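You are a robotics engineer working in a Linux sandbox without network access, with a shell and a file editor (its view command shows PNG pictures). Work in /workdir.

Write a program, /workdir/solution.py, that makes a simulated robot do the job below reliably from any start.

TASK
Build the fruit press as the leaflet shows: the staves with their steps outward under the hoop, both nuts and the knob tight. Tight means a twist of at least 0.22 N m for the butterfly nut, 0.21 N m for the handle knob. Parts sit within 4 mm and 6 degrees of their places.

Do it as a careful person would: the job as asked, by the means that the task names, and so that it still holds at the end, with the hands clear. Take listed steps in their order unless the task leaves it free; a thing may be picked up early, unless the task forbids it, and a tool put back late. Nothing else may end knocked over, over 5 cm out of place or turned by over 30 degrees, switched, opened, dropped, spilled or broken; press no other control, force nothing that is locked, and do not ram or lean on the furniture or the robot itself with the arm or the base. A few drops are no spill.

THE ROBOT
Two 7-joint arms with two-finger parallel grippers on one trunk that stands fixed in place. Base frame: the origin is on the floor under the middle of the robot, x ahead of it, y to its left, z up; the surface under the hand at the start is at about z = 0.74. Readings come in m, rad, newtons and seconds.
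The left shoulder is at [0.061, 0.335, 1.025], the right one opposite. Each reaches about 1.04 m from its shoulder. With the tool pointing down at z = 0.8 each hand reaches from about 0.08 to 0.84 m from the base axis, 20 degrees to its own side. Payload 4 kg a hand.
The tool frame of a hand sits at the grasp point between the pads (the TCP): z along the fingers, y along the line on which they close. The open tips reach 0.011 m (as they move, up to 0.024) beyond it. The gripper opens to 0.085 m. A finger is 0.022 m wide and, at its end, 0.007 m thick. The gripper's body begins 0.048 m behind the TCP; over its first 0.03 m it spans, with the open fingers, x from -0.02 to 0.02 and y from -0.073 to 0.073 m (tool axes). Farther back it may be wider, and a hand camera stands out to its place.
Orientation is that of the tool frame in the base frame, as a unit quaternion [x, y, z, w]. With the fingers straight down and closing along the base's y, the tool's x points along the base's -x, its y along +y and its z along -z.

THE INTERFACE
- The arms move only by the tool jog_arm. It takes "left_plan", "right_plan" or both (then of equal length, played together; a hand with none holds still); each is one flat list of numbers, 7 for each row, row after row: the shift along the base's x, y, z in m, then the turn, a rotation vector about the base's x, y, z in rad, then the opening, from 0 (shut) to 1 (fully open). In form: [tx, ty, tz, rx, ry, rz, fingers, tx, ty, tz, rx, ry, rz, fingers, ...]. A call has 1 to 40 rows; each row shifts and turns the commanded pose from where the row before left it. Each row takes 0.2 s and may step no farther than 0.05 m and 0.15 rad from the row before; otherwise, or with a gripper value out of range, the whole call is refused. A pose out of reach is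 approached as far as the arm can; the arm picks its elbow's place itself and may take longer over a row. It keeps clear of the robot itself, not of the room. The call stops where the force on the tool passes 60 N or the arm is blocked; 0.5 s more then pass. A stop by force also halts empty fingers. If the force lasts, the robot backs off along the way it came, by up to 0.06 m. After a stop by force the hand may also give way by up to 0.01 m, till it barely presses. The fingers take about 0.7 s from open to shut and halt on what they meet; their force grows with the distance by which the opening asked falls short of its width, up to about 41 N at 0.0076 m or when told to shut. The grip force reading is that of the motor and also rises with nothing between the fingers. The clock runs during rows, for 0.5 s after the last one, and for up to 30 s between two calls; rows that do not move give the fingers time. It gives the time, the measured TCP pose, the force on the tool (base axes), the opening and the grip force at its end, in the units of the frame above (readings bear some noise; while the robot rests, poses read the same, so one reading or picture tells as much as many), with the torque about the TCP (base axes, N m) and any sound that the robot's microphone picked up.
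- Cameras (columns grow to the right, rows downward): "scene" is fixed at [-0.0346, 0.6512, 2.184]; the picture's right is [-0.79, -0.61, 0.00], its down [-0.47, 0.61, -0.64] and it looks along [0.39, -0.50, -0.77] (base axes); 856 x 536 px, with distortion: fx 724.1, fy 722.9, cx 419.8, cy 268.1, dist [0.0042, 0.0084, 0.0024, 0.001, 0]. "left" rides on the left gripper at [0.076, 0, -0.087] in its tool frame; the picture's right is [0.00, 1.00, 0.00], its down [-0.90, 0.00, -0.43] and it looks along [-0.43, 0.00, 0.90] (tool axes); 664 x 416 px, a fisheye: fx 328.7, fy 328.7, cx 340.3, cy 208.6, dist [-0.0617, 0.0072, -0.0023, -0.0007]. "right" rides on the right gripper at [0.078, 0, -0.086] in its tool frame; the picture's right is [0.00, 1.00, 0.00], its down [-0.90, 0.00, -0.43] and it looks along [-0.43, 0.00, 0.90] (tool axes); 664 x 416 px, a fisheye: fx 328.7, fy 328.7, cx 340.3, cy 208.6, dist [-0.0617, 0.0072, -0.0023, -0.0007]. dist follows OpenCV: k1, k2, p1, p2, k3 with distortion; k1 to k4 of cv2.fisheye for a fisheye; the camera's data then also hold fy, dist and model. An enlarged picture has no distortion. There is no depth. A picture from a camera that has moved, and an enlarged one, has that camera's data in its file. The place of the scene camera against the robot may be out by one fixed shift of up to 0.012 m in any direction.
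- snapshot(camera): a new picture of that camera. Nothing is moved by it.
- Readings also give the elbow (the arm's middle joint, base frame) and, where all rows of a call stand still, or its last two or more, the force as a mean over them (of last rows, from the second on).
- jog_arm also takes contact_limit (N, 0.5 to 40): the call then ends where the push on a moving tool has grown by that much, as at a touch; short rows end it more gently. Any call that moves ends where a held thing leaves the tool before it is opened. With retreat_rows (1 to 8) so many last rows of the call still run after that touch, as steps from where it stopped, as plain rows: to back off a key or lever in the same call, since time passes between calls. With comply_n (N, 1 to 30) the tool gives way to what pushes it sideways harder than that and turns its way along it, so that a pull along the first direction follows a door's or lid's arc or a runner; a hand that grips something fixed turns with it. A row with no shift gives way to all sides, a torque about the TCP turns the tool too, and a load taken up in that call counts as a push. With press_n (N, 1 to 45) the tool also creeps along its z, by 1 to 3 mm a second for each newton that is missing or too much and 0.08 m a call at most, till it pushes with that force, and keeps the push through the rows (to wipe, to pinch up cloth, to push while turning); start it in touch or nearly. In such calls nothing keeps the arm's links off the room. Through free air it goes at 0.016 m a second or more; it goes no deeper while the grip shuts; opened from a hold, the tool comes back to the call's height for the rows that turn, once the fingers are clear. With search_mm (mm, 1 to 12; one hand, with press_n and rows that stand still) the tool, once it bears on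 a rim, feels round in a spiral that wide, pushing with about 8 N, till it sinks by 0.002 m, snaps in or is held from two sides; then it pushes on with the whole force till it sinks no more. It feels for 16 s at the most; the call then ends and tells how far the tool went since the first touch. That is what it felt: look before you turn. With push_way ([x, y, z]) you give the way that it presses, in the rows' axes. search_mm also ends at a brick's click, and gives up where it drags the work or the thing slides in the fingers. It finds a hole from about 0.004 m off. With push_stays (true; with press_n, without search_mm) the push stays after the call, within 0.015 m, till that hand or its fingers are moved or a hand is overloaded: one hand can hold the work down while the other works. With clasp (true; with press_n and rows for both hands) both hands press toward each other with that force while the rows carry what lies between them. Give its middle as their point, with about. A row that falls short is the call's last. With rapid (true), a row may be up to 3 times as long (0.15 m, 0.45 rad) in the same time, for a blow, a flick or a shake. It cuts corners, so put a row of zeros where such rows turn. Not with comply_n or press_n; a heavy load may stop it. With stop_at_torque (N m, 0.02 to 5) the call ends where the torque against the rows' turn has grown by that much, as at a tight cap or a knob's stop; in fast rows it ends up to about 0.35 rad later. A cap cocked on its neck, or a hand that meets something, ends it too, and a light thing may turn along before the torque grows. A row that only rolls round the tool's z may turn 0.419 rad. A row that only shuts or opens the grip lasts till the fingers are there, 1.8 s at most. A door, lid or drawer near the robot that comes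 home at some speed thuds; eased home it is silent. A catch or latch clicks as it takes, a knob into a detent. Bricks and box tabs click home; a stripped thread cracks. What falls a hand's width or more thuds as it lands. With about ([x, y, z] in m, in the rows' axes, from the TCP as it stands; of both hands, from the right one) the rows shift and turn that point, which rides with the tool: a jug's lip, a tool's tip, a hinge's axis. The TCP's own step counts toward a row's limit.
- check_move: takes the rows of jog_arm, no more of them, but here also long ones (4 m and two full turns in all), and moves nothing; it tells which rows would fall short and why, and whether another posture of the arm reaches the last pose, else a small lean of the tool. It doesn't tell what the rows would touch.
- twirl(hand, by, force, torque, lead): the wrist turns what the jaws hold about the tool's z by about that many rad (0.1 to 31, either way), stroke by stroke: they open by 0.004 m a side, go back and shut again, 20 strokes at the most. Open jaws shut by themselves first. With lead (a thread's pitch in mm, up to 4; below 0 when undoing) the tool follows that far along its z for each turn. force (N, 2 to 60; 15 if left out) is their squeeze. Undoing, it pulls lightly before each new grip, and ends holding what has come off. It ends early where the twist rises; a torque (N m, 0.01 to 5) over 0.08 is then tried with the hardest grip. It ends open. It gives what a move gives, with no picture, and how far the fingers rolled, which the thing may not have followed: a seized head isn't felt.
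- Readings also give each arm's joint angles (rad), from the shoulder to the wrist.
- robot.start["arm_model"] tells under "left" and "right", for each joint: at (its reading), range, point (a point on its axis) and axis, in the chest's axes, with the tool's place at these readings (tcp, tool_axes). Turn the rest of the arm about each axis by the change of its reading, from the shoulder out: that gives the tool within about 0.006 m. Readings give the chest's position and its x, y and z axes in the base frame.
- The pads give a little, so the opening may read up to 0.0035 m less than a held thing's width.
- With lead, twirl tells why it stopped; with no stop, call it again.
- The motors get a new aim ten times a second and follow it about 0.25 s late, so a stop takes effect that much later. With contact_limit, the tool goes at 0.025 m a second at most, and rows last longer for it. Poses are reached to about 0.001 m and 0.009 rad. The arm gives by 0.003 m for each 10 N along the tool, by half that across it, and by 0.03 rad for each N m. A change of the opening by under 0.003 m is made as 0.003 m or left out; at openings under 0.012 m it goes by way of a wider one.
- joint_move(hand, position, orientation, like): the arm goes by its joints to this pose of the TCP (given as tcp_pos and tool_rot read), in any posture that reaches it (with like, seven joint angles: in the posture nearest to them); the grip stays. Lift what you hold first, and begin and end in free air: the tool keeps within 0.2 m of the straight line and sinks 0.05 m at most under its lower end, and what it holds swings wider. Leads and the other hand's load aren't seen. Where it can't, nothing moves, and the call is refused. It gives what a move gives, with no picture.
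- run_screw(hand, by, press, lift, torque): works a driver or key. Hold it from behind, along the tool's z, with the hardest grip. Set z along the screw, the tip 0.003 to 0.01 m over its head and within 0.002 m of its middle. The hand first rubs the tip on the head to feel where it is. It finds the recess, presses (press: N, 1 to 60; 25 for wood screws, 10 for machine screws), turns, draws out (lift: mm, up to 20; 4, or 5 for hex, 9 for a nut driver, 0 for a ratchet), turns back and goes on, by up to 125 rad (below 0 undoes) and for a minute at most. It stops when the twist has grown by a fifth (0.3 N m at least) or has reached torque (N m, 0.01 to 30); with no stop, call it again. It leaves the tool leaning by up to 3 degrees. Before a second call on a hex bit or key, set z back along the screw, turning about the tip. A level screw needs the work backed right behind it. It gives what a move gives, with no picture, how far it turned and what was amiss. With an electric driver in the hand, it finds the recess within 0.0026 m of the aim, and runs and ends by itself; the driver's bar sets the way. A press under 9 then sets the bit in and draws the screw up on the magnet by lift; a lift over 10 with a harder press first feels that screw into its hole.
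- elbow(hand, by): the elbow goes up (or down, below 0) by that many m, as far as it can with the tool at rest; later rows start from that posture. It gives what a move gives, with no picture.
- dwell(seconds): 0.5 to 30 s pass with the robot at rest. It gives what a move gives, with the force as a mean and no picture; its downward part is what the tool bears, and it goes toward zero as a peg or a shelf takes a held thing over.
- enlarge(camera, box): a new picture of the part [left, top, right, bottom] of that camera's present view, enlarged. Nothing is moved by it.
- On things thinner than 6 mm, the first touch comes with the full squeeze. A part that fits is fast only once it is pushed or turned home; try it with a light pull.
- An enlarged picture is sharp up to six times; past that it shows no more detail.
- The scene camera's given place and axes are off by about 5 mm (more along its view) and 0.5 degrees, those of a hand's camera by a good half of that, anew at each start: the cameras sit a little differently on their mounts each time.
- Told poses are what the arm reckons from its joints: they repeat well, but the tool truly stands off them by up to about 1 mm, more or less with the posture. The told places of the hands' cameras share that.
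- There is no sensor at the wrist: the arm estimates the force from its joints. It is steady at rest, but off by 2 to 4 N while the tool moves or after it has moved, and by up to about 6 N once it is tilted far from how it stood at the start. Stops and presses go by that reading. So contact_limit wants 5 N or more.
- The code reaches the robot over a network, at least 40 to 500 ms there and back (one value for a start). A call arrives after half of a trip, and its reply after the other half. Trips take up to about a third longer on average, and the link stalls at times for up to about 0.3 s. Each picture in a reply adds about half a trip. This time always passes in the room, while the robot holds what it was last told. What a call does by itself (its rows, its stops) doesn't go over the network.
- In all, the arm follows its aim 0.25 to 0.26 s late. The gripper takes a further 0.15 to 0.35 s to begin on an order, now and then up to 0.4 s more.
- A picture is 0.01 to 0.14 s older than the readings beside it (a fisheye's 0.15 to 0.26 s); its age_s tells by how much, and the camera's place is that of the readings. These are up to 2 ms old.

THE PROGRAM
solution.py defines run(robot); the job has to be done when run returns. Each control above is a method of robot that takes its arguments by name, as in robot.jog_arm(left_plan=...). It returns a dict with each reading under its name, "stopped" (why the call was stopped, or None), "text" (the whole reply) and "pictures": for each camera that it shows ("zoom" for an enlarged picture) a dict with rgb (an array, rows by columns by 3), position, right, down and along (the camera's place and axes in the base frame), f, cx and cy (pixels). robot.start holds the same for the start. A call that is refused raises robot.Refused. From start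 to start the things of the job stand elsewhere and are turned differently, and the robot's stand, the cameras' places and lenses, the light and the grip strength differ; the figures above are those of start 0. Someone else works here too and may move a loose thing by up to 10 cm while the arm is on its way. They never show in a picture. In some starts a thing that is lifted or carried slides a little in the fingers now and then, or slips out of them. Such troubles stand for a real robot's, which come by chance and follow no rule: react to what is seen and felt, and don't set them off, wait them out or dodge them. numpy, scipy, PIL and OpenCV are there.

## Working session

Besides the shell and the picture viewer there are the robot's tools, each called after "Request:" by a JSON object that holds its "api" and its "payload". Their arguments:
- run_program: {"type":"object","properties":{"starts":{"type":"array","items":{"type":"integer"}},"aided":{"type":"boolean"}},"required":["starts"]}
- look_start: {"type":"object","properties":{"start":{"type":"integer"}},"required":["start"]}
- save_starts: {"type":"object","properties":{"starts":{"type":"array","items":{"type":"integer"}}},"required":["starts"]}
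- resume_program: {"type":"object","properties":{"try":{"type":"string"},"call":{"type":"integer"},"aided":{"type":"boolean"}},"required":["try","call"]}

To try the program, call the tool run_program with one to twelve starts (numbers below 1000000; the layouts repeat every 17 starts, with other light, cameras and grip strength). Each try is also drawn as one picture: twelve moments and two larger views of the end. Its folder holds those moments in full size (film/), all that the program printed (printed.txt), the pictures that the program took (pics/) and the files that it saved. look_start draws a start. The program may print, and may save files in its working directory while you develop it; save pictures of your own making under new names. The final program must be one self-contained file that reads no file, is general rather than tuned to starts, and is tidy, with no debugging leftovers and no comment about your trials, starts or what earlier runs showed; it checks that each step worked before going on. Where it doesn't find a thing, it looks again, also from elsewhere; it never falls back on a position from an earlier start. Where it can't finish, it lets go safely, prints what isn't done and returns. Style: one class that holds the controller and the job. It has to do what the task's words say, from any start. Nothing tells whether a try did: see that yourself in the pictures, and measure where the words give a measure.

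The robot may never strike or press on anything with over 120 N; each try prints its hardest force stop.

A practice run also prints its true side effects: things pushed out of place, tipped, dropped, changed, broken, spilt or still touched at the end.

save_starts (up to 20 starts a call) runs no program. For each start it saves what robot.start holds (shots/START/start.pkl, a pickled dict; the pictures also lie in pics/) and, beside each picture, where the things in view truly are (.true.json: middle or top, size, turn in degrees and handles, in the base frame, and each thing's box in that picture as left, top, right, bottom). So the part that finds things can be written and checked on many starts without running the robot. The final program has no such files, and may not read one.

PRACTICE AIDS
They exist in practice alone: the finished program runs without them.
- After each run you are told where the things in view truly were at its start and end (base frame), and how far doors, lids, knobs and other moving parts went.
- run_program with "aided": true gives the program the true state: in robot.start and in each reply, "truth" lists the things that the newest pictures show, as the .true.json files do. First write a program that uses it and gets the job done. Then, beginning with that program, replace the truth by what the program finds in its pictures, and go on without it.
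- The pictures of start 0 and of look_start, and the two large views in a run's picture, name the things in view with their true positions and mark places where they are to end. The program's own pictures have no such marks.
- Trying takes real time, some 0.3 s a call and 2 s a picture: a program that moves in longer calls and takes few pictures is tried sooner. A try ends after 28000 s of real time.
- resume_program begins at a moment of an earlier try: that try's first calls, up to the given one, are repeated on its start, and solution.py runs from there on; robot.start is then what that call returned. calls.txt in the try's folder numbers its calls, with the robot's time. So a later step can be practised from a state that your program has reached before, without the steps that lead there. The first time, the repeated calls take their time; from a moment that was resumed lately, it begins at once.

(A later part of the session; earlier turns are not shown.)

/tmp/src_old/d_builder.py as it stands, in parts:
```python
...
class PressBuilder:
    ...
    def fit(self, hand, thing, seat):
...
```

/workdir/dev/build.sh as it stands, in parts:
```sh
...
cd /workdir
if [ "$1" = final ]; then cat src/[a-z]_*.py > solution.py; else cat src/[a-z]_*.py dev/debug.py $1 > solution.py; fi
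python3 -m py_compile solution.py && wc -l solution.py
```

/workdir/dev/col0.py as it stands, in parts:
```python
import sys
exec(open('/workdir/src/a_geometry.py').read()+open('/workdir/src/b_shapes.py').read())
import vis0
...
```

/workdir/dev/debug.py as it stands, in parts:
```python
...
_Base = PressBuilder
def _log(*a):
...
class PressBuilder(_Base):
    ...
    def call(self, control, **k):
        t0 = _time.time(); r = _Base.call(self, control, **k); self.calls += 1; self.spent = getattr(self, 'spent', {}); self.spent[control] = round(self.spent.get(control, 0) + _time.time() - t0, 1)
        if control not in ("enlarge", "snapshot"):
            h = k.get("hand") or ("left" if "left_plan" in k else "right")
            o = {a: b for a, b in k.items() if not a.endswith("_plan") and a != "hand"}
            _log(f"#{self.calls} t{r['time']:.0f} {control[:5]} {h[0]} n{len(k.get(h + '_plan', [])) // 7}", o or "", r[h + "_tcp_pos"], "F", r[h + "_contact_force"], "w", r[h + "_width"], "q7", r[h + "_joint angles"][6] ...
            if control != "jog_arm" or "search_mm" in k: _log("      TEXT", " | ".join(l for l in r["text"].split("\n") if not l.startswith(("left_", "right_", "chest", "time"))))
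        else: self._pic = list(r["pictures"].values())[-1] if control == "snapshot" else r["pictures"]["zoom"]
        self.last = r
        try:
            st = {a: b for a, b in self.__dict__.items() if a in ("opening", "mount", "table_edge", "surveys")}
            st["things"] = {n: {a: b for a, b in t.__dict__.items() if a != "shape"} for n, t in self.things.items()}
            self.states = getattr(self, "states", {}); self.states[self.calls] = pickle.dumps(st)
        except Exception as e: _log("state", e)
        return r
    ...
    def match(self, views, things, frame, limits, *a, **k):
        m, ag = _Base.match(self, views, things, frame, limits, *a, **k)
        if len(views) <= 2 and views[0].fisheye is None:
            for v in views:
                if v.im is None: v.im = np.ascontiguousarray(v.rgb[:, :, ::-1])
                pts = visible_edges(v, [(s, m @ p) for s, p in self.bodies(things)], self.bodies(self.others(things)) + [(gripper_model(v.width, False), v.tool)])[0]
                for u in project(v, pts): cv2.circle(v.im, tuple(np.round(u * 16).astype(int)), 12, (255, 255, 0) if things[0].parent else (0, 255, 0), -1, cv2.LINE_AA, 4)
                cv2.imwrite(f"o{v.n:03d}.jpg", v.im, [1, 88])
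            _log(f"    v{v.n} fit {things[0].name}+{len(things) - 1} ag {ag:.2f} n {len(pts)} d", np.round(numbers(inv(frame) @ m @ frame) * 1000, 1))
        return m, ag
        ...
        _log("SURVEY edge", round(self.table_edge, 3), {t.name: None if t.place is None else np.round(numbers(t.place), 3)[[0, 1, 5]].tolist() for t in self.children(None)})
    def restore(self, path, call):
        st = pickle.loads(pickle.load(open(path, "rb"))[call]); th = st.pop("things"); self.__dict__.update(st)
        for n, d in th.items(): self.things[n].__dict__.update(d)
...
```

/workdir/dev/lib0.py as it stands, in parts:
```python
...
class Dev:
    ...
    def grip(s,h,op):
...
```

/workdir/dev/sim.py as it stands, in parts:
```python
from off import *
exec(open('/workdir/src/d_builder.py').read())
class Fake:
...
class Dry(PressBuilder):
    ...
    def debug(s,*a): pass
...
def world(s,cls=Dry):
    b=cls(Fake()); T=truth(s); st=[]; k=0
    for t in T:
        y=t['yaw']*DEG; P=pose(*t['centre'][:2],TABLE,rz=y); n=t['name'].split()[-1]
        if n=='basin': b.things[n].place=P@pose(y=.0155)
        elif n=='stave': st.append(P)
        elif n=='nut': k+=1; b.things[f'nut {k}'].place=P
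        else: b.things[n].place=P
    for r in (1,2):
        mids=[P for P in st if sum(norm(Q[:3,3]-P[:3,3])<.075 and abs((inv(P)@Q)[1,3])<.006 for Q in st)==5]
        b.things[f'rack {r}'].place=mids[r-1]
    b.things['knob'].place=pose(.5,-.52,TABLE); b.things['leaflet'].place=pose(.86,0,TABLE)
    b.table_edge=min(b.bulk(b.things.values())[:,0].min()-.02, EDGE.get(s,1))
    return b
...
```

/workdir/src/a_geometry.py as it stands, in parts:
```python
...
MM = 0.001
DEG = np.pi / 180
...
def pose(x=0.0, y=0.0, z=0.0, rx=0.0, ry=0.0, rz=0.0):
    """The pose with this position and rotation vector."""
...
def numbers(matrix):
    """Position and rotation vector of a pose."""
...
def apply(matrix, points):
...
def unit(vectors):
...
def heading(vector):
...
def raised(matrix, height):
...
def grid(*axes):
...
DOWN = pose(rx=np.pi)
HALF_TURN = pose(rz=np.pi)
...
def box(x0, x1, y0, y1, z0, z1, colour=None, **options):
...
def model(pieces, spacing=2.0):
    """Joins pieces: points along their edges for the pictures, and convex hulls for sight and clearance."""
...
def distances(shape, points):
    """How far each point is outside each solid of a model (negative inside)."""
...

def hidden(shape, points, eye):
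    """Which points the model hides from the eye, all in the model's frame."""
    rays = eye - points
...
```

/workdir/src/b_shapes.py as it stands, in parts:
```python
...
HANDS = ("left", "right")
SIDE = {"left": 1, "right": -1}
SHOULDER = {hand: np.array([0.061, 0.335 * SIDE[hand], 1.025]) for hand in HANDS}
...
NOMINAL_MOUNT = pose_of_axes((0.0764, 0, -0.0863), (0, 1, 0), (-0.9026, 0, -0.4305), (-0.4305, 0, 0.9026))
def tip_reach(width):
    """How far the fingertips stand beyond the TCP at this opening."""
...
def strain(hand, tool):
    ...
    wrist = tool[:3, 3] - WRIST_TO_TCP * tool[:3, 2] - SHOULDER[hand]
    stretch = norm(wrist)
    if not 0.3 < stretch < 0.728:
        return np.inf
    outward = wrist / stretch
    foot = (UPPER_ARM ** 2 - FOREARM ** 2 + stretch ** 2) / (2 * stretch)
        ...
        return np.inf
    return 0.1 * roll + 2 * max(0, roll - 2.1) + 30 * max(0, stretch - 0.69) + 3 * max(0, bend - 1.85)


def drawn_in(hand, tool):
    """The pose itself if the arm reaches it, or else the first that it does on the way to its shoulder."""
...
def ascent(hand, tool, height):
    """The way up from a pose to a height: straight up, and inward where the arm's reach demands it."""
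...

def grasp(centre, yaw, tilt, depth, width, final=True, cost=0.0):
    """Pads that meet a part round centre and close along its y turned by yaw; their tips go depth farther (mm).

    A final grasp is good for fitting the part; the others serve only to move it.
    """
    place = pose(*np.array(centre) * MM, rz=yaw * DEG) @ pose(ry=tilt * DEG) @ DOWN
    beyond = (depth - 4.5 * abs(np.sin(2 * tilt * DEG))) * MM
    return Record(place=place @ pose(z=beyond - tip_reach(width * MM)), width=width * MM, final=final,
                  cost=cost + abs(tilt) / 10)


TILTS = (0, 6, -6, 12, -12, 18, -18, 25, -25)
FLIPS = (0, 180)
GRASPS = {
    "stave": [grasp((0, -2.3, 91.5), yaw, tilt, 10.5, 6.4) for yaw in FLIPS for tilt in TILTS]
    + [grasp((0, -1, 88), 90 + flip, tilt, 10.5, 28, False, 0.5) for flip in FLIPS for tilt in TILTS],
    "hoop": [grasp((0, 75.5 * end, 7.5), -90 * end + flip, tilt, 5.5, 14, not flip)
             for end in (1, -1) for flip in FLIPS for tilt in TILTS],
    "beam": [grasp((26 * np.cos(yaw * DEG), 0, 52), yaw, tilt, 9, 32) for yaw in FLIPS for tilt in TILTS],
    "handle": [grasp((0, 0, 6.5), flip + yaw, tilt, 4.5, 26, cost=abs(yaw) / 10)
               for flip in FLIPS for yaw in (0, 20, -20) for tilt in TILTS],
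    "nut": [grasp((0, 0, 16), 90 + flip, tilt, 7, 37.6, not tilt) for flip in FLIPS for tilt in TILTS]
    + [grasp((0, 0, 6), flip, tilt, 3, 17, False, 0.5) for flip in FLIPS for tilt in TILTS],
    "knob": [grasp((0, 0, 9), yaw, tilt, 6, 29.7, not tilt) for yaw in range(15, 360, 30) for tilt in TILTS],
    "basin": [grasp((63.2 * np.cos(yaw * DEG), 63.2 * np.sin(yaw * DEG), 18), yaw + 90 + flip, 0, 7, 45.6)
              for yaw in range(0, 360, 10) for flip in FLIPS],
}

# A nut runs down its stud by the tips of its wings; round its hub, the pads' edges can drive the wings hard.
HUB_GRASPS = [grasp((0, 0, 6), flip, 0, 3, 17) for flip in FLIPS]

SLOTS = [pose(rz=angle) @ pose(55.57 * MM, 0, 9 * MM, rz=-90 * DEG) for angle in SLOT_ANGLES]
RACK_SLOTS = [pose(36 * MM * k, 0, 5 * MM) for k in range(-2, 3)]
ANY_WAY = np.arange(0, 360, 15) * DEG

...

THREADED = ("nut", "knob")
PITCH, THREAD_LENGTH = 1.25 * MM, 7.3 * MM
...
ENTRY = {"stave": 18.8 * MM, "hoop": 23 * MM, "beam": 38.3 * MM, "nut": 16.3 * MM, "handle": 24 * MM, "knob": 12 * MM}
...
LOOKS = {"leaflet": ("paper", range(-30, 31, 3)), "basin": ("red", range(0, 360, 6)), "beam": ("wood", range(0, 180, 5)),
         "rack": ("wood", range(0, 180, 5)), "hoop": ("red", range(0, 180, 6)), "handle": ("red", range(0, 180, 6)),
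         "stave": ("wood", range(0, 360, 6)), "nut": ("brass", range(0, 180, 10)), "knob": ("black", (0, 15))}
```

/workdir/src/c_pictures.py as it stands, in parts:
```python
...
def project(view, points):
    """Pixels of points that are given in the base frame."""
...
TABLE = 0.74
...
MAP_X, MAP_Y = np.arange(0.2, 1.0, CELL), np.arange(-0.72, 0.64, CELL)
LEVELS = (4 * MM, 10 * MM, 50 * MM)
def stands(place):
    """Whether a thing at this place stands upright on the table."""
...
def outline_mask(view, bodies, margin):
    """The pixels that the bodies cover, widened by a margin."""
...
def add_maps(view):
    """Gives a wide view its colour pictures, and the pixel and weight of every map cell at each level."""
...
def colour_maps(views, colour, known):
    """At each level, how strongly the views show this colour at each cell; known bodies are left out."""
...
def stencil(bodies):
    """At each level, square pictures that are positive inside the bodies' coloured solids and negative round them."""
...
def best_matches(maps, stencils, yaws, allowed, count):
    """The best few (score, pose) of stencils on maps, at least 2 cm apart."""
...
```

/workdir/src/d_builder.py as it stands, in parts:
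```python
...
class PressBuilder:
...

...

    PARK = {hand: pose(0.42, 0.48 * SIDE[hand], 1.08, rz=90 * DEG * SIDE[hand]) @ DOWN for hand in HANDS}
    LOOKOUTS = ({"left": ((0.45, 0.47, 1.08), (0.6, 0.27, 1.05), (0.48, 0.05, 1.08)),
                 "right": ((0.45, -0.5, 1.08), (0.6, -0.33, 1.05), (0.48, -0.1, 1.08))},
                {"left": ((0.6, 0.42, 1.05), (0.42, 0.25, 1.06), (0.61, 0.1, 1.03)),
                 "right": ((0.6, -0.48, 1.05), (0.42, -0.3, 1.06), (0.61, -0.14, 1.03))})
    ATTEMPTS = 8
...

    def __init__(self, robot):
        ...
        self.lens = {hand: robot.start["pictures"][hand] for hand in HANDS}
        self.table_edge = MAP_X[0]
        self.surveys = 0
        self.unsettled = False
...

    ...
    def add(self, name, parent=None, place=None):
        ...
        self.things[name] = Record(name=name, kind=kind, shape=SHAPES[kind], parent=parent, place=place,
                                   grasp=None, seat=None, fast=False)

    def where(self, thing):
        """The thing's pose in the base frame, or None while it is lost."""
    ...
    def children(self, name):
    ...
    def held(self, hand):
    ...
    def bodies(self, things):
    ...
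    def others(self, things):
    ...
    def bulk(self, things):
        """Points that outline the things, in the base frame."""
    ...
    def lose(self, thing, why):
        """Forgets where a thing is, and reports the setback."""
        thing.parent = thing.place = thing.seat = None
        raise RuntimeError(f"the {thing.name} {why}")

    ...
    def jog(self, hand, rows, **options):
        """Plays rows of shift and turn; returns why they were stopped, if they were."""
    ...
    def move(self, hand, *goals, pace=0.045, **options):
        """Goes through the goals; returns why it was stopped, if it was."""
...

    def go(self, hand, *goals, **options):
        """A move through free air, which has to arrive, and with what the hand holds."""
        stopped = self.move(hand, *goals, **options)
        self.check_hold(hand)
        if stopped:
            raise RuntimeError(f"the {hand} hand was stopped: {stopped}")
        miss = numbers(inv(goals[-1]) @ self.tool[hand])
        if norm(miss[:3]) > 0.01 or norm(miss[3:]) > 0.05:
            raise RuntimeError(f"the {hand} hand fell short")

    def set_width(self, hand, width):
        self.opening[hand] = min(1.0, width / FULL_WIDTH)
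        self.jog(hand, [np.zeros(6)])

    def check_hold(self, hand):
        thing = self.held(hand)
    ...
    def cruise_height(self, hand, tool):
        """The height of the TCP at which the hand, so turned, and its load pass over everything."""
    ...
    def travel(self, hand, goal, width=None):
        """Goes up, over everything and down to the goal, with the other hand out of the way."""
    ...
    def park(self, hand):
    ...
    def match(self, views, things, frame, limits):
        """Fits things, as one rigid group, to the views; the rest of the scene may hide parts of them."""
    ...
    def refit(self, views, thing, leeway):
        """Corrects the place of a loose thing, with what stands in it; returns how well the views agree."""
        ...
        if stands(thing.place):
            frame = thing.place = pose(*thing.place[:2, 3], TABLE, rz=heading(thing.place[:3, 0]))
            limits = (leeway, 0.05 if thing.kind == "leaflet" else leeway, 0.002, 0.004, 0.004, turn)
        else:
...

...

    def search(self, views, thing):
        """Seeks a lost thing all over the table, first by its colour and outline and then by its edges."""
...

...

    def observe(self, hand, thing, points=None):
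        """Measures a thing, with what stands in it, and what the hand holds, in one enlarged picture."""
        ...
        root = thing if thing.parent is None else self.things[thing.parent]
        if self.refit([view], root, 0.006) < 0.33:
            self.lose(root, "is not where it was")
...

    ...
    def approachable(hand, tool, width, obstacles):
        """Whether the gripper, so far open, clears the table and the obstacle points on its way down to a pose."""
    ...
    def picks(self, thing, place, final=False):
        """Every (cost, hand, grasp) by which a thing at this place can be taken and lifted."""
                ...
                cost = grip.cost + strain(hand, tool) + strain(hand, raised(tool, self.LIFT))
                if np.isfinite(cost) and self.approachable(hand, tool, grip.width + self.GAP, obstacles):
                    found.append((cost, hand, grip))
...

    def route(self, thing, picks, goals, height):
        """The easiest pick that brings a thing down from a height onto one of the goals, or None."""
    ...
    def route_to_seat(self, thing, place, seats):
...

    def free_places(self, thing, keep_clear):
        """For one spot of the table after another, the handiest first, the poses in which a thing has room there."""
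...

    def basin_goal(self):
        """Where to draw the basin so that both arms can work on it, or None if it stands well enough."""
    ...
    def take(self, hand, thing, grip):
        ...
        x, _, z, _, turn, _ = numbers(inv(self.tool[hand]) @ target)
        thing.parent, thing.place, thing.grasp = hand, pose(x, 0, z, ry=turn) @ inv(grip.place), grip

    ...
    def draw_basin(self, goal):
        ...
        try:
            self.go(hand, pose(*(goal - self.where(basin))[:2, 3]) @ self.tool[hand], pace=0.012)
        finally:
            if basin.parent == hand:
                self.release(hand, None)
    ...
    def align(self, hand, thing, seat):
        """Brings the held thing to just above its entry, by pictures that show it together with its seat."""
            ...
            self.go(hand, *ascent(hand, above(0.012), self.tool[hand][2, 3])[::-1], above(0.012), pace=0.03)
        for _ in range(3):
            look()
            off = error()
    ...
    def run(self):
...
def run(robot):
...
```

View /tmp/a.png

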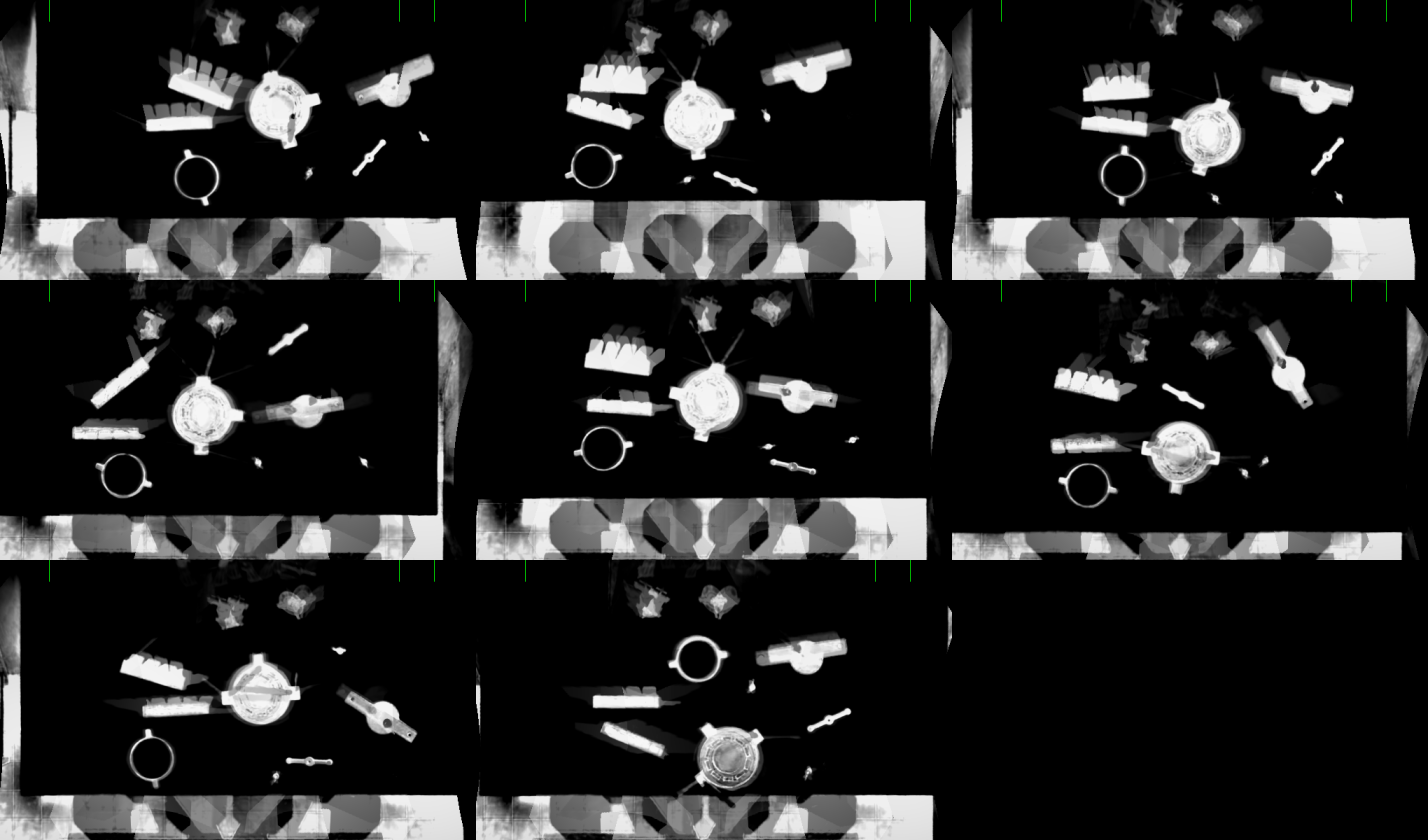

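```bash
cd /workdir && python3 - <<'EOF'
def edit(p, pairs):
    s=open(p).read()
    for a,b in pairs:
        assert s.count(a)==1,(p,s.count(a),a)
        s=s.replace(a,b)
    open(p,'w').write(s)
def between(p,a,b,new):
    s=open(p).read(); i=s.index(a); j=s.index(b,i); open(p,'w').write(s[:i]+new+s[j:])

edit('src/a_geometry.py',[('''def hidden(shape, points, eye):''','''def skin(shape, count, random):
    """Points and normals, evenly strewn over the coloured surface of a model."""
    hulls = [ConvexHull(solid.corners) for solid in shape.solids if solid.colour is not None]
    triangles = np.vstack([hull.points[hull.simplices] for hull in hulls])
    normals = np.vstack([hull.equations[:, :3] for hull in hulls])
    areas = norm(np.cross(triangles[:, 1] - triangles[:, 0], triangles[:, 2] - triangles[:, 0]), axis=1)
    chosen = np.searchsorted(np.cumsum(areas), (np.arange(count) + 0.5) / count * areas.sum())
    points = (random.dirichlet((1, 1, 1), count)[:, :, None] * triangles[chosen]).sum(1)
    bare = distances(shape, points + 0.3 * MM * normals[chosen]).min(1) > 0
    return points[bare], normals[chosen][bare]


def hidden(shape, points, eye):''')])

edit('src/b_shapes.py',[
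('''    if not 0.3 < stretch < 0.728:
        return np.inf
''','''    if not 0.3 < stretch < 0.728 or tilt > 58 * DEG:
        return np.inf
'''),
('''    stretch = norm(wrist)
''','''    stretch, tilt = norm(wrist), np.arccos(np.clip(-tool[2, 2], -1, 1))
'''),
("return 0.1 * roll + 2 *","return 1.5 * tilt + 0.1 * roll + 2 *"),
('''width=width * MM, final=final,
                  cost=cost + abs(tilt) / 10)''','''width=width * MM, final=final, cost=cost)'''),
('''FLIPS = (0, 180)
''','''STEEP_TILTS = tuple(sign * tilt for tilt in (35, 45, 55, 70, 90, 110, 135) for sign in (1, -1))
FLIPS = (0, 180)
'''),
('''GRASPS = {
''','''

def fallen_grasps(height, yaw, half_thickness, width):
    """Grasps for a part that lies on its side or its head, with the tips 1.5 mm short of its far side."""
    return [grasp((0, 0, height), yaw + flip, tilt, half_thickness - 1.5, width, False, 0.5, steep=True)
            for flip in FLIPS for tilt in STEEP_TILTS]


GRASPS = {
'''),
])
between('src/b_shapes.py','def grasp(centre','TILTS = (0,','''def grasp(centre, yaw, tilt, depth, width, final=True, cost=0.0):
    """Pads that meet a part round centre and close along its y turned by yaw; their tips go depth farther (mm).

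    A final grasp is good for fitting the part; the others serve only to move it.
    """
    place = pose(*np.array(centre) * MM, rz=yaw * DEG) @ pose(ry=tilt * DEG) @ DOWN
    beyond = (depth - 5.7 * abs(np.sin(2 * tilt * DEG))) * MM
    return Record(place=place @ pose(z=beyond - tip_reach(width * MM)), width=width * MM, final=final, cost=cost)


def fallen_grasps(height, yaws, depth, width):
    """Steep grasps, for a part that lies on its side or on its head."""
    return [grasp((0, 0, height), yaw + flip, sign * tilt, depth, width, False, 0.5)
            for yaw in yaws for flip in FLIPS for sign in (1, -1) for tilt in (35, 45, 55, 70, 90, 110, 135)]


''')
between('src/b_shapes.py','STEEP_TILTS =','# A nut runs down','''FLIPS = (0, 180)
GRASPS = {
    "stave": [grasp((0, -2.3, 91.5), flip, tilt, 10.5, 6.4) for flip in FLIPS for tilt in TILTS]
    + [grasp((0, -1, 88), 90 + flip, tilt, 10.5, 28, False, 0.5) for flip in FLIPS for tilt in TILTS]
    + fallen_grasps(62, [90], 3, 28) + fallen_grasps(35, [90], 3, 28) + fallen_grasps(62, [0], 9, 11),
    "hoop": [grasp((0, 75.5 * end, 7.5), -90 * end + flip, tilt, 5.5, 13.6, not flip)
             for end in (1, -1) for flip in FLIPS for tilt in TILTS],
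    "beam": [grasp((26 * np.cos(flip * DEG), 0, 52), flip, tilt, 9, 32) for flip in FLIPS for tilt in TILTS],
    "handle": [grasp((0, 0, 6.5), flip + yaw, tilt, 4.5, 26, cost=abs(yaw) / 10)
               for flip in FLIPS for yaw in (0, 20, -20) for tilt in TILTS],
    "nut": [grasp((0, 0, 16), 90 + flip, tilt, 7, 37.6, not tilt) for flip in FLIPS for tilt in TILTS]
    + [grasp((0, 0, 6), flip, tilt, 3, 17, False, 0.5) for flip in FLIPS for tilt in TILTS]
    + fallen_grasps(15, [90], 3, 37.6),
    "knob": [grasp((0, 0, 9), yaw, tilt, 6, 29.7, not tilt) for yaw in range(15, 360, 30) for tilt in TILTS]
    + fallen_grasps(9, range(15, 180, 30), 6, 29.7),
    "basin": [grasp((63.2 * np.cos(yaw * DEG), 63.2 * np.sin(yaw * DEG), 18), yaw + 90 + flip, 0, 7, 45.6)
              for yaw in range(0, 360, 10) for flip in FLIPS],
}

''')
edit('src/b_shapes.py',[('''ANY_WAY = np''','''UPRIGHT, LYING = [np.eye(4)], [pose(rx=90 * DEG), pose(rx=-90 * DEG)]
ANY_WAY = np''')])

s=open('src/c_pictures.py').read()
s=s.rstrip('\n')+'''


def colour_evidence(view, colour, known, tabletop):
    """A picture that is 1 on this colour and -1 on others, and 0 off the table and wherever known bodies are."""
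    columns, rows = view.cells[0][tabletop & (view.weights[0] > 0)].round().astype(int).T
    free = np.zeros(view.fingers.shape, np.uint8)
    free[rows, columns] = 1
    free = cv2.morphologyEx(free, cv2.MORPH_CLOSE, np.ones((5, 5), np.uint8)) > 0
    free &= ~(view.fingers | outline_mask(view, known, 1))
    return ((2 * view.colours[colour] - 1) * free).astype(np.float32)


def outline_scores(views, evidence, surface, positions, turns):
    """For many poses at once, how much more of the sought colour than of others their outlines enclose."""
    points, normals = (np.swapaxes(turns.as_matrix() @ vectors.T, 1, 2) for vectors in surface)
    points = points + positions[:, None]
    scores = -np.maximum(TABLE - 2 * MM - points[..., 2].min(1), 0) / 0.03
    for view, picture in zip(views, evidence):
        pixels = project(view, points.reshape(-1, 3)).reshape(len(points), -1, 2).astype(np.float32)
        facing = np.maximum((normals * unit(view.camera[:3, 3] - positions)[:, None]).sum(2), 0)
        scores += (cv2.remap(picture, pixels, None, cv2.INTER_LINEAR) * facing).mean(1) * 4 / len(views)
    return scores


def fit_outline(views, evidence, shape, seeds, random):
    """Poses in any attitude whose outlines enclose the colour best, bred from random ones that touch the seed points."""
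    points, normals = skin(shape, 260, random)
    surface = points - shape.middle, normals
    turns = Rotation.from_quat(random.normal(size=(1500, 4)))
    positions = random.choice(seeds, len(turns)) - turns.apply(random.choice(surface[0], len(turns)))
    scores = outline_scores(views, evidence, surface, positions, turns)
    for count, rounds, step in ((300, 20, 0.5), (100, 40, 0.3), (40, 80, 0.15), (20, 60, 0.05)):
        best = np.argsort(-scores)[:count]
        positions, turns, scores = positions[best], turns[best], scores[best]
        for _ in range(rounds):
            change = random.normal(size=(count, 6)) * step * random.random((count, 6)) ** 2
            tried = positions + change[:, :3] * shape.radius / 2, turns * Rotation.from_rotvec(2 * change[:, 3:])
            gained = outline_scores(views, evidence, surface, *tried)
            better = (gained > scores)[:, None]
            positions, scores = np.where(better, tried[0], positions), np.maximum(gained, scores)
            turns = Rotation.from_quat(np.where(better, tried[1].as_quat(), turns.as_quat()))
    found = []
    for k in np.argsort(-scores):
        place = pose(*positions[k], *turns[k].as_rotvec()) @ pose(*-shape.middle)
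        if all(norm(np.abs(place[:3, :3].T @ other[:3, :3]) - np.eye(3)) > 0.3
               or norm(apply(place, shape.middle) - apply(other, shape.middle)) > 0.008 for _, other in found):
            found.append((scores[k], place))
    return found[:3]


def likenesses(shape, place):
    """The pose and those that are turned from it by half a turn about the shape's middle, which look much alike."""
    turns = (np.eye(4), HALF_TURN, DOWN, HALF_TURN @ DOWN)
    return [place @ pose(*shape.middle) @ turn @ pose(*-shape.middle) for turn in turns]


'''
open('src/c_pictures.py','w').write(s)

P='src/d_builder.py'
edit(P,[
('''        self.table_edge = MAP_X[0]
''','''        self.table_edge = self.tabletop = None
        self.random = np.random.default_rng(0)
'''),
("grasp=None, seat=None, fast=False)","grasp=None, seat=None, fast=False, haunts=[], views=[])"),
('''        thing.parent = thing.place = thing.seat = None
''','''        thing.haunts, thing.views = thing.haunts[:2] + [self.where(thing)], []
        thing.parent = thing.place = thing.seat = None
'''),
('''        if self.refit([view], root, 0.006) < 0.33:''','''        if self.refit([view] + root.views, root, 0.006) < 0.33:'''),
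('''        thing.parent, thing.place, thing.grasp = hand,''','''        thing.haunts, thing.views = [self.where(thing)], []
        thing.parent, thing.place, thing.grasp = hand,'''),
('''        for _ in range(3):
            self.align(hand, thing, seat)''','''        thing.haunts.append(raised(self.things["basin"].place @ seat, THREAD_LENGTH * (thing.kind in THREADED)))
        for _ in range(3):
            self.align(hand, thing, seat)'''),
('''        try:
            self.go(hand, pose(*(goal - self.where(basin))[:2, 3]) @ self.tool[hand], pace=0.012)
''','''        target = pose(*(goal - self.where(basin))[:2, 3]) @ self.tool[hand]
        try:
            if not self.move(hand, target, pace=0.012):
                self.jog(hand, [np.r_[(self.tool[hand] - target)[:3, 3], 0, 0, 0]])
'''),
('''        thing.place = pose(*thing.place[:2, 3], TABLE, rz=heading(thing.place[:3, 0]))
        self.go(hand, drawn_in''','''        thing.place = pose(*(thing.place - place)[:2, 3]) @ place
        self.go(hand, drawn_in'''),
])
between(P,'    def go(self','    def set_width','''    def go(self, hand, *goals, **options):
        """A move through free air, which has to arrive, and with what the hand holds."""
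        for way in (goals, goals[-1:]):
            stopped = self.move(hand, *way, **options)
            self.check_hold(hand)
            if stopped:
                raise RuntimeError(f"the {hand} hand was stopped: {stopped}")
            miss = numbers(inv(goals[-1]) @ self.tool[hand])
            if norm(miss[:3]) < 0.008 and norm(miss[3:]) < 0.05:
                return
            if norm(miss[:3]) > 0.02 or norm(miss[3:]) > 0.1:
                break
        raise RuntimeError(f"the {hand} hand fell short")

''')
between(P,'    def search(self','    def observe','''    def standing_matches(self, views, thing):
        """The likeliest (score, pose) of a lost thing, by its colour and outline, if it stands on the table."""
        colour, yaws = LOOKS[thing.kind]
        members = [(thing.shape, np.eye(4))]
        allowed = self.tabletop
        if thing.kind == "rack":
            members += [(child.shape, child.place) for child in self.children(thing.name)]
        if thing.kind == "leaflet":
            members = [(model([box(0, 14, -211, 211, 0, 6, "paper")]), np.eye(4))]
            allowed = allowed & (MAP_X > self.table_edge + 0.2)[:, None]
        maps = colour_maps(views, colour, self.bodies(self.things.values()))
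        return [match for match in best_matches(maps, stencil(members), np.array(yaws) * DEG, allowed, 4) if match[0] > 0.2]

    def search_standing(self, views, thing):
        """Seeks a lost thing all over the table, first by its colour and outline and then by its edges."""
        best, best_place = 0.85, None
        for likeness, thing.place in self.standing_matches(views, thing):
            agreement = self.refit(views, thing, 0.013)
            if agreement > 0.35 and likeness + agreement > best:
                best, best_place = likeness + agreement, thing.place
        thing.place = best_place

    def look_round(self, spot, radius):
        """Wide and enlarged views of a spot from three sides."""
        hand = min(HANDS, key=lambda hand: norm(spot - SHOULDER[hand]) + (self.held(hand) is not None))
        wide, close = [], []
        for turn in (-90 * DEG, 0, 90 * DEG):
            tool = pose(*spot, rz=heading(spot - SHOULDER[hand]) + turn) @ pose(0.05) @ DOWN
            self.travel(hand, drawn_in(hand, raised(tool, self.cruise_height(hand, tool) - tool[2, 3])))
            wide.append(add_maps(self.picture(hand)))
            close.append(self.picture(hand, spot + radius * grid((-1, 1), (-1, 1), (0,))))
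        return wide, close

    def fallen_matches(self, views, thing, region):
        """The likeliest (score, pose) of a lost part in any attitude, within a region of the map."""
        colour, known = LOOKS[thing.kind][0], self.bodies(self.things.values())
        blobs = np.argwhere((colour_maps(views, colour, known) > 0.6) & region)
        if len(blobs) < 10:
            return []
        seeds = np.column_stack((MAP_X[blobs[:, 1]], MAP_Y[blobs[:, 2]], TABLE + np.array(LEVELS)[blobs[:, 0]]))
        evidence = [colour_evidence(view, colour, known, self.tabletop) for view in views]
        return fit_outline(views, evidence, thing.shape, seeds, self.random)

    def search_anyhow(self, views, thing):
        """Seeks a part that may have been moved or have fallen, and looks closely at each likely spot."""
        shape = thing.shape
        likely = [place for _, place in self.standing_matches(views, thing)] + thing.haunts
        fallen = [place for _, place in self.fallen_matches(views, thing, self.tabletop)]
        leads = []
        for thing.place in likely + fallen:
            leads.append((self.refit(views, thing, 0.008), apply(thing.place, shape.middle)))
        for _ in range(2):
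            thing.place = None
            if not leads:
                return
            spot = max(leads, key=lambda lead: lead[0])[1]
            leads = [lead for lead in leads if norm(lead[1] - spot) > 0.04]
            wide, close = self.look_round(spot, shape.radius + 0.02)
            region = self.tabletop & (np.hypot(MAP_X[:, None] - spot[0], MAP_Y - spot[1]) < shape.radius + 0.02)
            places = [place for place in likely if norm(apply(place, shape.middle) - spot) < 0.04]
            for _, place in self.fallen_matches(wide, thing, region):
                places += likenesses(shape, place)
            fits = []
            for thing.place in places:
                if thing.place[2, 2] > 0 or thing.kind not in REVERSIBLE:
                    self.refit(close, thing, 0.008)
                    fits.append((self.refit(close, thing, 0.003), thing.place))
            agreement, thing.place = max(fits, key=lambda fit: fit[0], default=(0, None))
            self.debug("ANYHOW", thing.name, np.round(spot, 3), np.round(sorted(fit[0] for fit in fits)[::-1][:5], 2), thing.place is not None and np.round(numbers(thing.place), 3))
            if agreement > 0.55:
                thing.views = [] if stands(thing.place) else close[::2]
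                return
        thing.place = None

    def find_tabletop(self, views):
        """Marks the cells of the map that lie on the table: beyond its edges the floor and the wall look warm."""
        warmth = colour_maps(views, "warm", [])[0]
        ahead = warmth[:140, np.abs(MAP_Y) < 0.5].mean(1)
        self.table_edge = MAP_X[3 + np.argmax(ahead[:-6] - ahead[6:])]
        beyond = MAP_Y[warmth[(MAP_X > self.table_edge) & (MAP_X < 0.85)].mean(0) > 0.3]
        left, right = beyond[beyond > 0.49].min(initial=1), beyond[beyond < -0.57].max(initial=-1)
        self.tabletop = (MAP_X > self.table_edge + 0.004)[:, None] & (MAP_Y > right + 0.006) & (MAP_Y < left - 0.006)

    def survey(self):
        """Looks over the whole table, confirms what is known and seeks what is not."""
        views = []
        for hand in sorted(HANDS, key=lambda hand: SIDE[hand] * self.tool[hand][1, 3]):
            if self.held(hand) is None:
                self.park(hand)
                self.opening[hand] = 1.0
            for spot in self.LOOKOUTS[self.surveys % 2][hand]:
                self.travel(hand, pose(*spot, rz=90 * DEG * SIDE[hand]) @ DOWN)
                views.append(add_maps(self.picture(hand)))
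        self.surveys += 1
        if self.tabletop is None:
            self.find_tabletop(views)
        loose = self.children(None)
        for thing in loose:
            if thing.place is not None and thing.kind != "leaflet" and self.refit(views, thing, 0.004) < 0.5:
                thing.haunts, thing.place = [thing.place], None
        for thing in loose:
            if thing.place is None and (self.surveys == 1 or thing.kind not in ENTRY):
                self.search_standing(views, thing)
        for thing in loose:
            if thing.place is None and thing.kind in ENTRY:
                self.search_anyhow(views, thing)

''')
edit(P,[('''    LOOKOUTS = ({"left": ((0.45, 0.47, 1.08), (0.6, 0.27, 1.05), (0.48, 0.05, 1.08)),
                 "right": ((0.45, -0.5, 1.08), (0.6, -0.33, 1.05), (0.48, -0.1, 1.08))},
                {"left": ((0.6, 0.42, 1.05), (0.42, 0.25, 1.06), (0.61, 0.1, 1.03)),
                 "right": ((0.6, -0.48, 1.05), (0.42, -0.3, 1.06), (0.61, -0.14, 1.03))})''',
'''    LOOKOUTS = ({"left": ((0.48, 0.05, 1.08), (0.6, 0.27, 1.05), (0.45, 0.47, 1.08)),
                 "right": ((0.48, -0.1, 1.08), (0.6, -0.33, 1.05), (0.45, -0.5, 1.08))},
                {"left": ((0.61, 0.1, 1.03), (0.42, 0.25, 1.06), (0.6, 0.42, 1.05)),
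                 "right": ((0.61, -0.14, 1.03), (0.42, -0.3, 1.06), (0.6, -0.48, 1.05))})''')])
between(P,'    def free_places','    def basin_goal','''    def free_places(self, thing, attitudes, keep_clear):
        """For one spot of the table after another, the handiest first, the poses in which a thing has room there."""
        crowd = KDTree(np.vstack((self.bulk(self.others([thing])), keep_clear))[:, :2])
        spots = grid(np.arange(self.table_edge + 0.06, 0.69, 0.03), np.arange(-0.44, 0.43, 0.03))
        stretch = np.min([norm(spots - SHOULDER[hand][:2], axis=1) for hand in HANDS], axis=0)
        effort = norm(spots - self.where(thing)[:2, 3], axis=1) + 3 * np.maximum(np.abs(stretch - 0.52) - 0.06, 0)
        rests = [pose(*-apply(attitude, thing.shape.middle)[:2], TABLE - apply(attitude, thing.shape.points)[:, 2].min())
                 @ attitude for attitude in attitudes]
        for spot in spots[np.argsort(effort)]:
            if crowd.query(spot)[0] > (0.08 if thing.kind == "stave" else 0.035):
                places = [pose(*spot, rz=yaw) @ rest for yaw in ANY_WAY[::2] for rest in rests]
                outlines = [apply(place, thing.shape.bulk)[:, :2] for place in places]
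                yield [place for place, outline in zip(places, outlines)
                       if crowd.query(outline)[0].min() > 0.035 and outline[:, 0].min() > self.table_edge + 0.02]

    def route_aside(self, thing, picks, seats=None, keep_clear=np.zeros((0, 3))):
        """A pick and a free place that bring a thing on: upright if that can be, or else lying ready to be stood up."""
        def within_tilt(picks, attitudes):
            return [pick for pick in picks if any((attitude @ pick[2].place)[2, 2] < -0.55 for attitude in attitudes)]

        def leads_on(place):
            if not stands(place):
                return within_tilt(self.picks(thing, place), UPRIGHT)
            return self.route_to_seat(thing, place, seats) if seats else self.picks(thing, place, True)

        for attitudes in (UPRIGHT, LYING):
            fitting = within_tilt(picks, attitudes)
            for places in itertools.islice(self.free_places(thing, attitudes, keep_clear), 60 if fitting else 0):
                while option := self.route(thing, fitting, places, self.LIFT):
                    option.place = places.pop(option.index)
                    if leads_on(option.place):
                        return option
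        raise RuntimeError(f"no way was found to move the {thing.name}")

''')
edit(P,[('''                if np.isfinite(cost) and self.approachable(hand, tool, grip.width + self.GAP, obstacles):''',
'''                in_sight = (tool @ NOMINAL_MOUNT)[2, 2] < -0.48
                if np.isfinite(cost) and in_sight and self.approachable(hand, tool, grip.width + self.GAP, obstacles):''')])
edit('src/b_shapes.py',[('THREADED = ("nut", "knob")','THREADED, REVERSIBLE = ("nut", "knob"), ("hoop", "handle")')])
edit('dev/debug.py',[('if a != "shape"}','if a not in ("shape", "views")}'),('"table_edge", "surveys")}','"table_edge", "surveys")}; st["tabletop"] = None'),
 ('if len(views) <= 2 and views[0].fisheye is None:','if views[0].fisheye is None and not getattr(self, "quiet", 0):'),('for v in views:\n','for v in views[:1]:\n'),
 ('    def restore(','''    def search_anyhow(self, views, thing):
        self.quiet = 1; t0 = _time.time(); _log("SEARCH", thing.name, "views", views[0].n, views[-1].n)
        try: _Base.search_anyhow(self, views, thing)
        finally: self.quiet = 0; _log("  took", round(_time.time() - t0))
    def restore(''')])
EOF
cat > dev/drop.py <<'EOF'
def MAIN(b):
    """drops chosen parts on purpose during the carry; builds only part of the press"""
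    rnd = np.random.default_rng(int(abs(b.reading["left_joint angles"][0] * 1e3 + b.robot.start["pictures"]["left"]["rgb"].sum()) % 1e6))
    b.tighten = lambda hand, thing: None
    orig = b.insert; count = [0]
    def insert(hand, thing, seat):
        count[0] += 1
        if count[0] in DROPS:
            basin = b.things["basin"]; goal = raised(basin.place @ seat, ENTRY[thing.kind] + 0.03) @ inv(thing.place)
            here = b.tool[hand]; h = b.cruise_height(hand, here); u = rnd.random()
            if u < 0.4: b.go(hand, drawn_in(hand, raised(here, rnd.uniform(0.0, 0.06))))
            else:
                up = ascent(hand, here, h)[-1]; f = rnd.uniform(0.1, 0.85)
                b.go(hand, up, drawn_in(hand, pose(*f * (goal - up)[:2, 3]) @ up))
            _log("DROP", thing.name, round(u, 2), np.round(b.where(thing)[:3, 3], 3))
            b.set_width(hand, thing.grasp.width + 0.004); b.set_width(hand, 0); b.check_hold(hand)
        orig(hand, thing, seat)
    b.insert = insert
    b.run()
DROPS = (1, 3, 5, 7)
STEPS = STEPS[:1]
EOF
sed -i 's/    b.table_edge=min/    b.tabletop=None; b.table_edge=min/' dev/sim.py; cd dev; python3 sim.py | grep -v "is built" | cut -c1-150; cd ..; dev/build.sh dev/drop.py
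```

```text
Not done: the five staves away from the spout, the five staves on the spout's side, the hoop, the beam, the butterfly nuts, the handle, the knob.
0 edge 0.39  [hoop r ->[0.48 0.1 ]] <drag [-0.18  0.08] L0.609 R0.510> <drag [-0.18  0.08] L0.609 R0.510> <drag [-0.18  0.08] L0.609 R0.510> <drag [-0
Not done: the five staves away from the spout, the five staves on the spout's side, the hoop, the beam, the butterfly nuts, the handle, the knob.
1 edge 0.40  [handle r ->[ 0.52 -0.26]] <drag [-0.16  0.05] L0.612 R0.529> <drag [-0.16  0.05] L0.612 R0.529> <drag [-0.16  0.05] L0.612 R0.529> <drag
Not done: the five staves away from the spout, the five staves on the spout's side, the hoop, the beam, the butterfly nuts, the handle, the knob.
2 edge 0.39  <drag [-0.07  0.07] L0.598 R0.564> <drag [-0.07  0.07] L0.598 R0.564> <drag [-0.07  0.07] L0.598 R0.564> <drag [-0.07  0.07] L0.598 R0.56
Not done: the five staves away from the spout, the five staves on the spout's side, the hoop, the beam, the butterfly nuts, the handle, the knob.
3 edge 0.34  [nut 2 r ->[0.4  0.01]] <drag [-0.13  0.03] L0.612 R0.486> <drag [-0.13  0.03] L0.612 R0.486> <drag [-0.13  0.03] L0.612 R0.486> <drag [-
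Not done: the five staves away from the spout, the five staves on the spout's side, the hoop, the beam, the butterfly nuts, the handle, the knob.
4 edge 0.36  <drag [-0.12  0.  ] L0.510 R0.584> <drag [-0.12  0.  ] L0.510 R0.584> <drag [-0.12  0.  ] L0.510 R0.584> <drag [-0.12  0.  ] L0.510 R0.58
5 edge 0.34  sL sL sL sL sL sL sL sL sL sL hR bR nR nL hR kR 2.0
Not done: the five staves away from the spout, the five staves on the spout's side, the hoop, the beam, the butterfly nuts, the handle, the knob.
6 edge 0.42  <drag [-0.09  0.  ] L0.615 R0.585> <drag [-0.09  0.  ] L0.615 R0.585> <drag [-0.09  0.  ] L0.615 R0.585> <drag [-0.09  0.  ] L0.615 R0.58
Not done: the five staves away from the spout, the five staves on the spout's side, the hoop, the beam, the butterfly nuts, the handle, the knob.
7 edge 0.41  <drag [-0.04 -0.01] L0.610 R0.581> <drag [-0.04 -0.01] L0.610 R0.581> <drag [-0.04 -0.01] L0.610 R0.581> <drag [-0.04 -0.01] L0.610 R0.58
Not done: the five staves away from the spout, the five staves on the spout's side, the hoop, the beam, the butterfly nuts, the handle, the knob.
8 edge 0.34  <drag [-0.05  0.04] L0.610 R0.482> <drag [-0.05  0.04] L0.610 R0.482> <drag [-0.05  0.04] L0.610 R0.482> <drag [-0.05  0.04] L0.610 R0.48
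9 edge 0.33  sL sL sL sL sL sL sL sL sL sL hR bR nR nL hR kR 2.1
Not done: the five staves away from the spout, the five staves on the spout's side, the hoop, the beam, the butterfly nuts, the handle, the knob.
10 edge 0.37  <drag [-0.07  0.03] L0.615 R0.614> <drag [-0.07  0.03] L0.615 R0.614> <drag [-0.07  0.03] L0.615 R0.614> <drag [-0.07  0.03] L0.615 R0.6
Not done: the five staves away from the spout, the five staves on the spout's side, the hoop, the beam, the butterfly nuts, the handle, the knob.
11 edge 0.33  <drag [-0.14  0.04] L0.573 R0.491> <drag [-0.14  0.04] L0.573 R0.491> <drag [-0.14  0.04] L0.573 R0.491> <drag [-0.14  0.04] L0.573 R0.4
Not done: the five staves away from the spout, the five staves on the spout's side, the hoop, the beam, the butterfly nuts, the handle, the knob.
12 edge 0.34  <drag [-0.1  -0.04] L0.576 R0.573> <drag [-0.1  -0.04] L0.576 R0.573> <drag [-0.1  -0.04] L0.576 R0.573> <drag [-0.1  -0.04] L0.576 R0.5
Not done: the five staves away from the spout, the five staves on the spout's side, the hoop, the beam, the butterfly nuts, the handle, the knob.
13 edge 0.43  [handle r ->[ 0.52 -0.2 ]] [nut 1 r ->[0.49 0.1 ]] <drag [-0.11 -0.05] L0.607 R0.569> <drag [-0.11 -0.05] L0.607 R0.569> <drag [-0.11 -0
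14 edge 0.33  sL sL sL sL sL sL sL sR sR sL hL bR nR [nut 1 r ->[ 0.51 -0.23]] nR hR kR 2.7
Not done: the five staves away from the spout, the five staves on the spout's side, the hoop, the beam, the butterfly nuts, the handle, the knob.
15 edge 0.38  <drag [-0.07 -0.01] L0.604 R0.572> <drag [-0.07 -0.01] L0.604 R0.572> <drag [-0.07 -0.01] L0.604 R0.572> <drag [-0.07 -0.01] L0.604 R0.5
16 edge 0.33  sL sL sL sL sL sL sL sL sL sL hR bR nR nR hR kR 2.3
1583 solution.py
```

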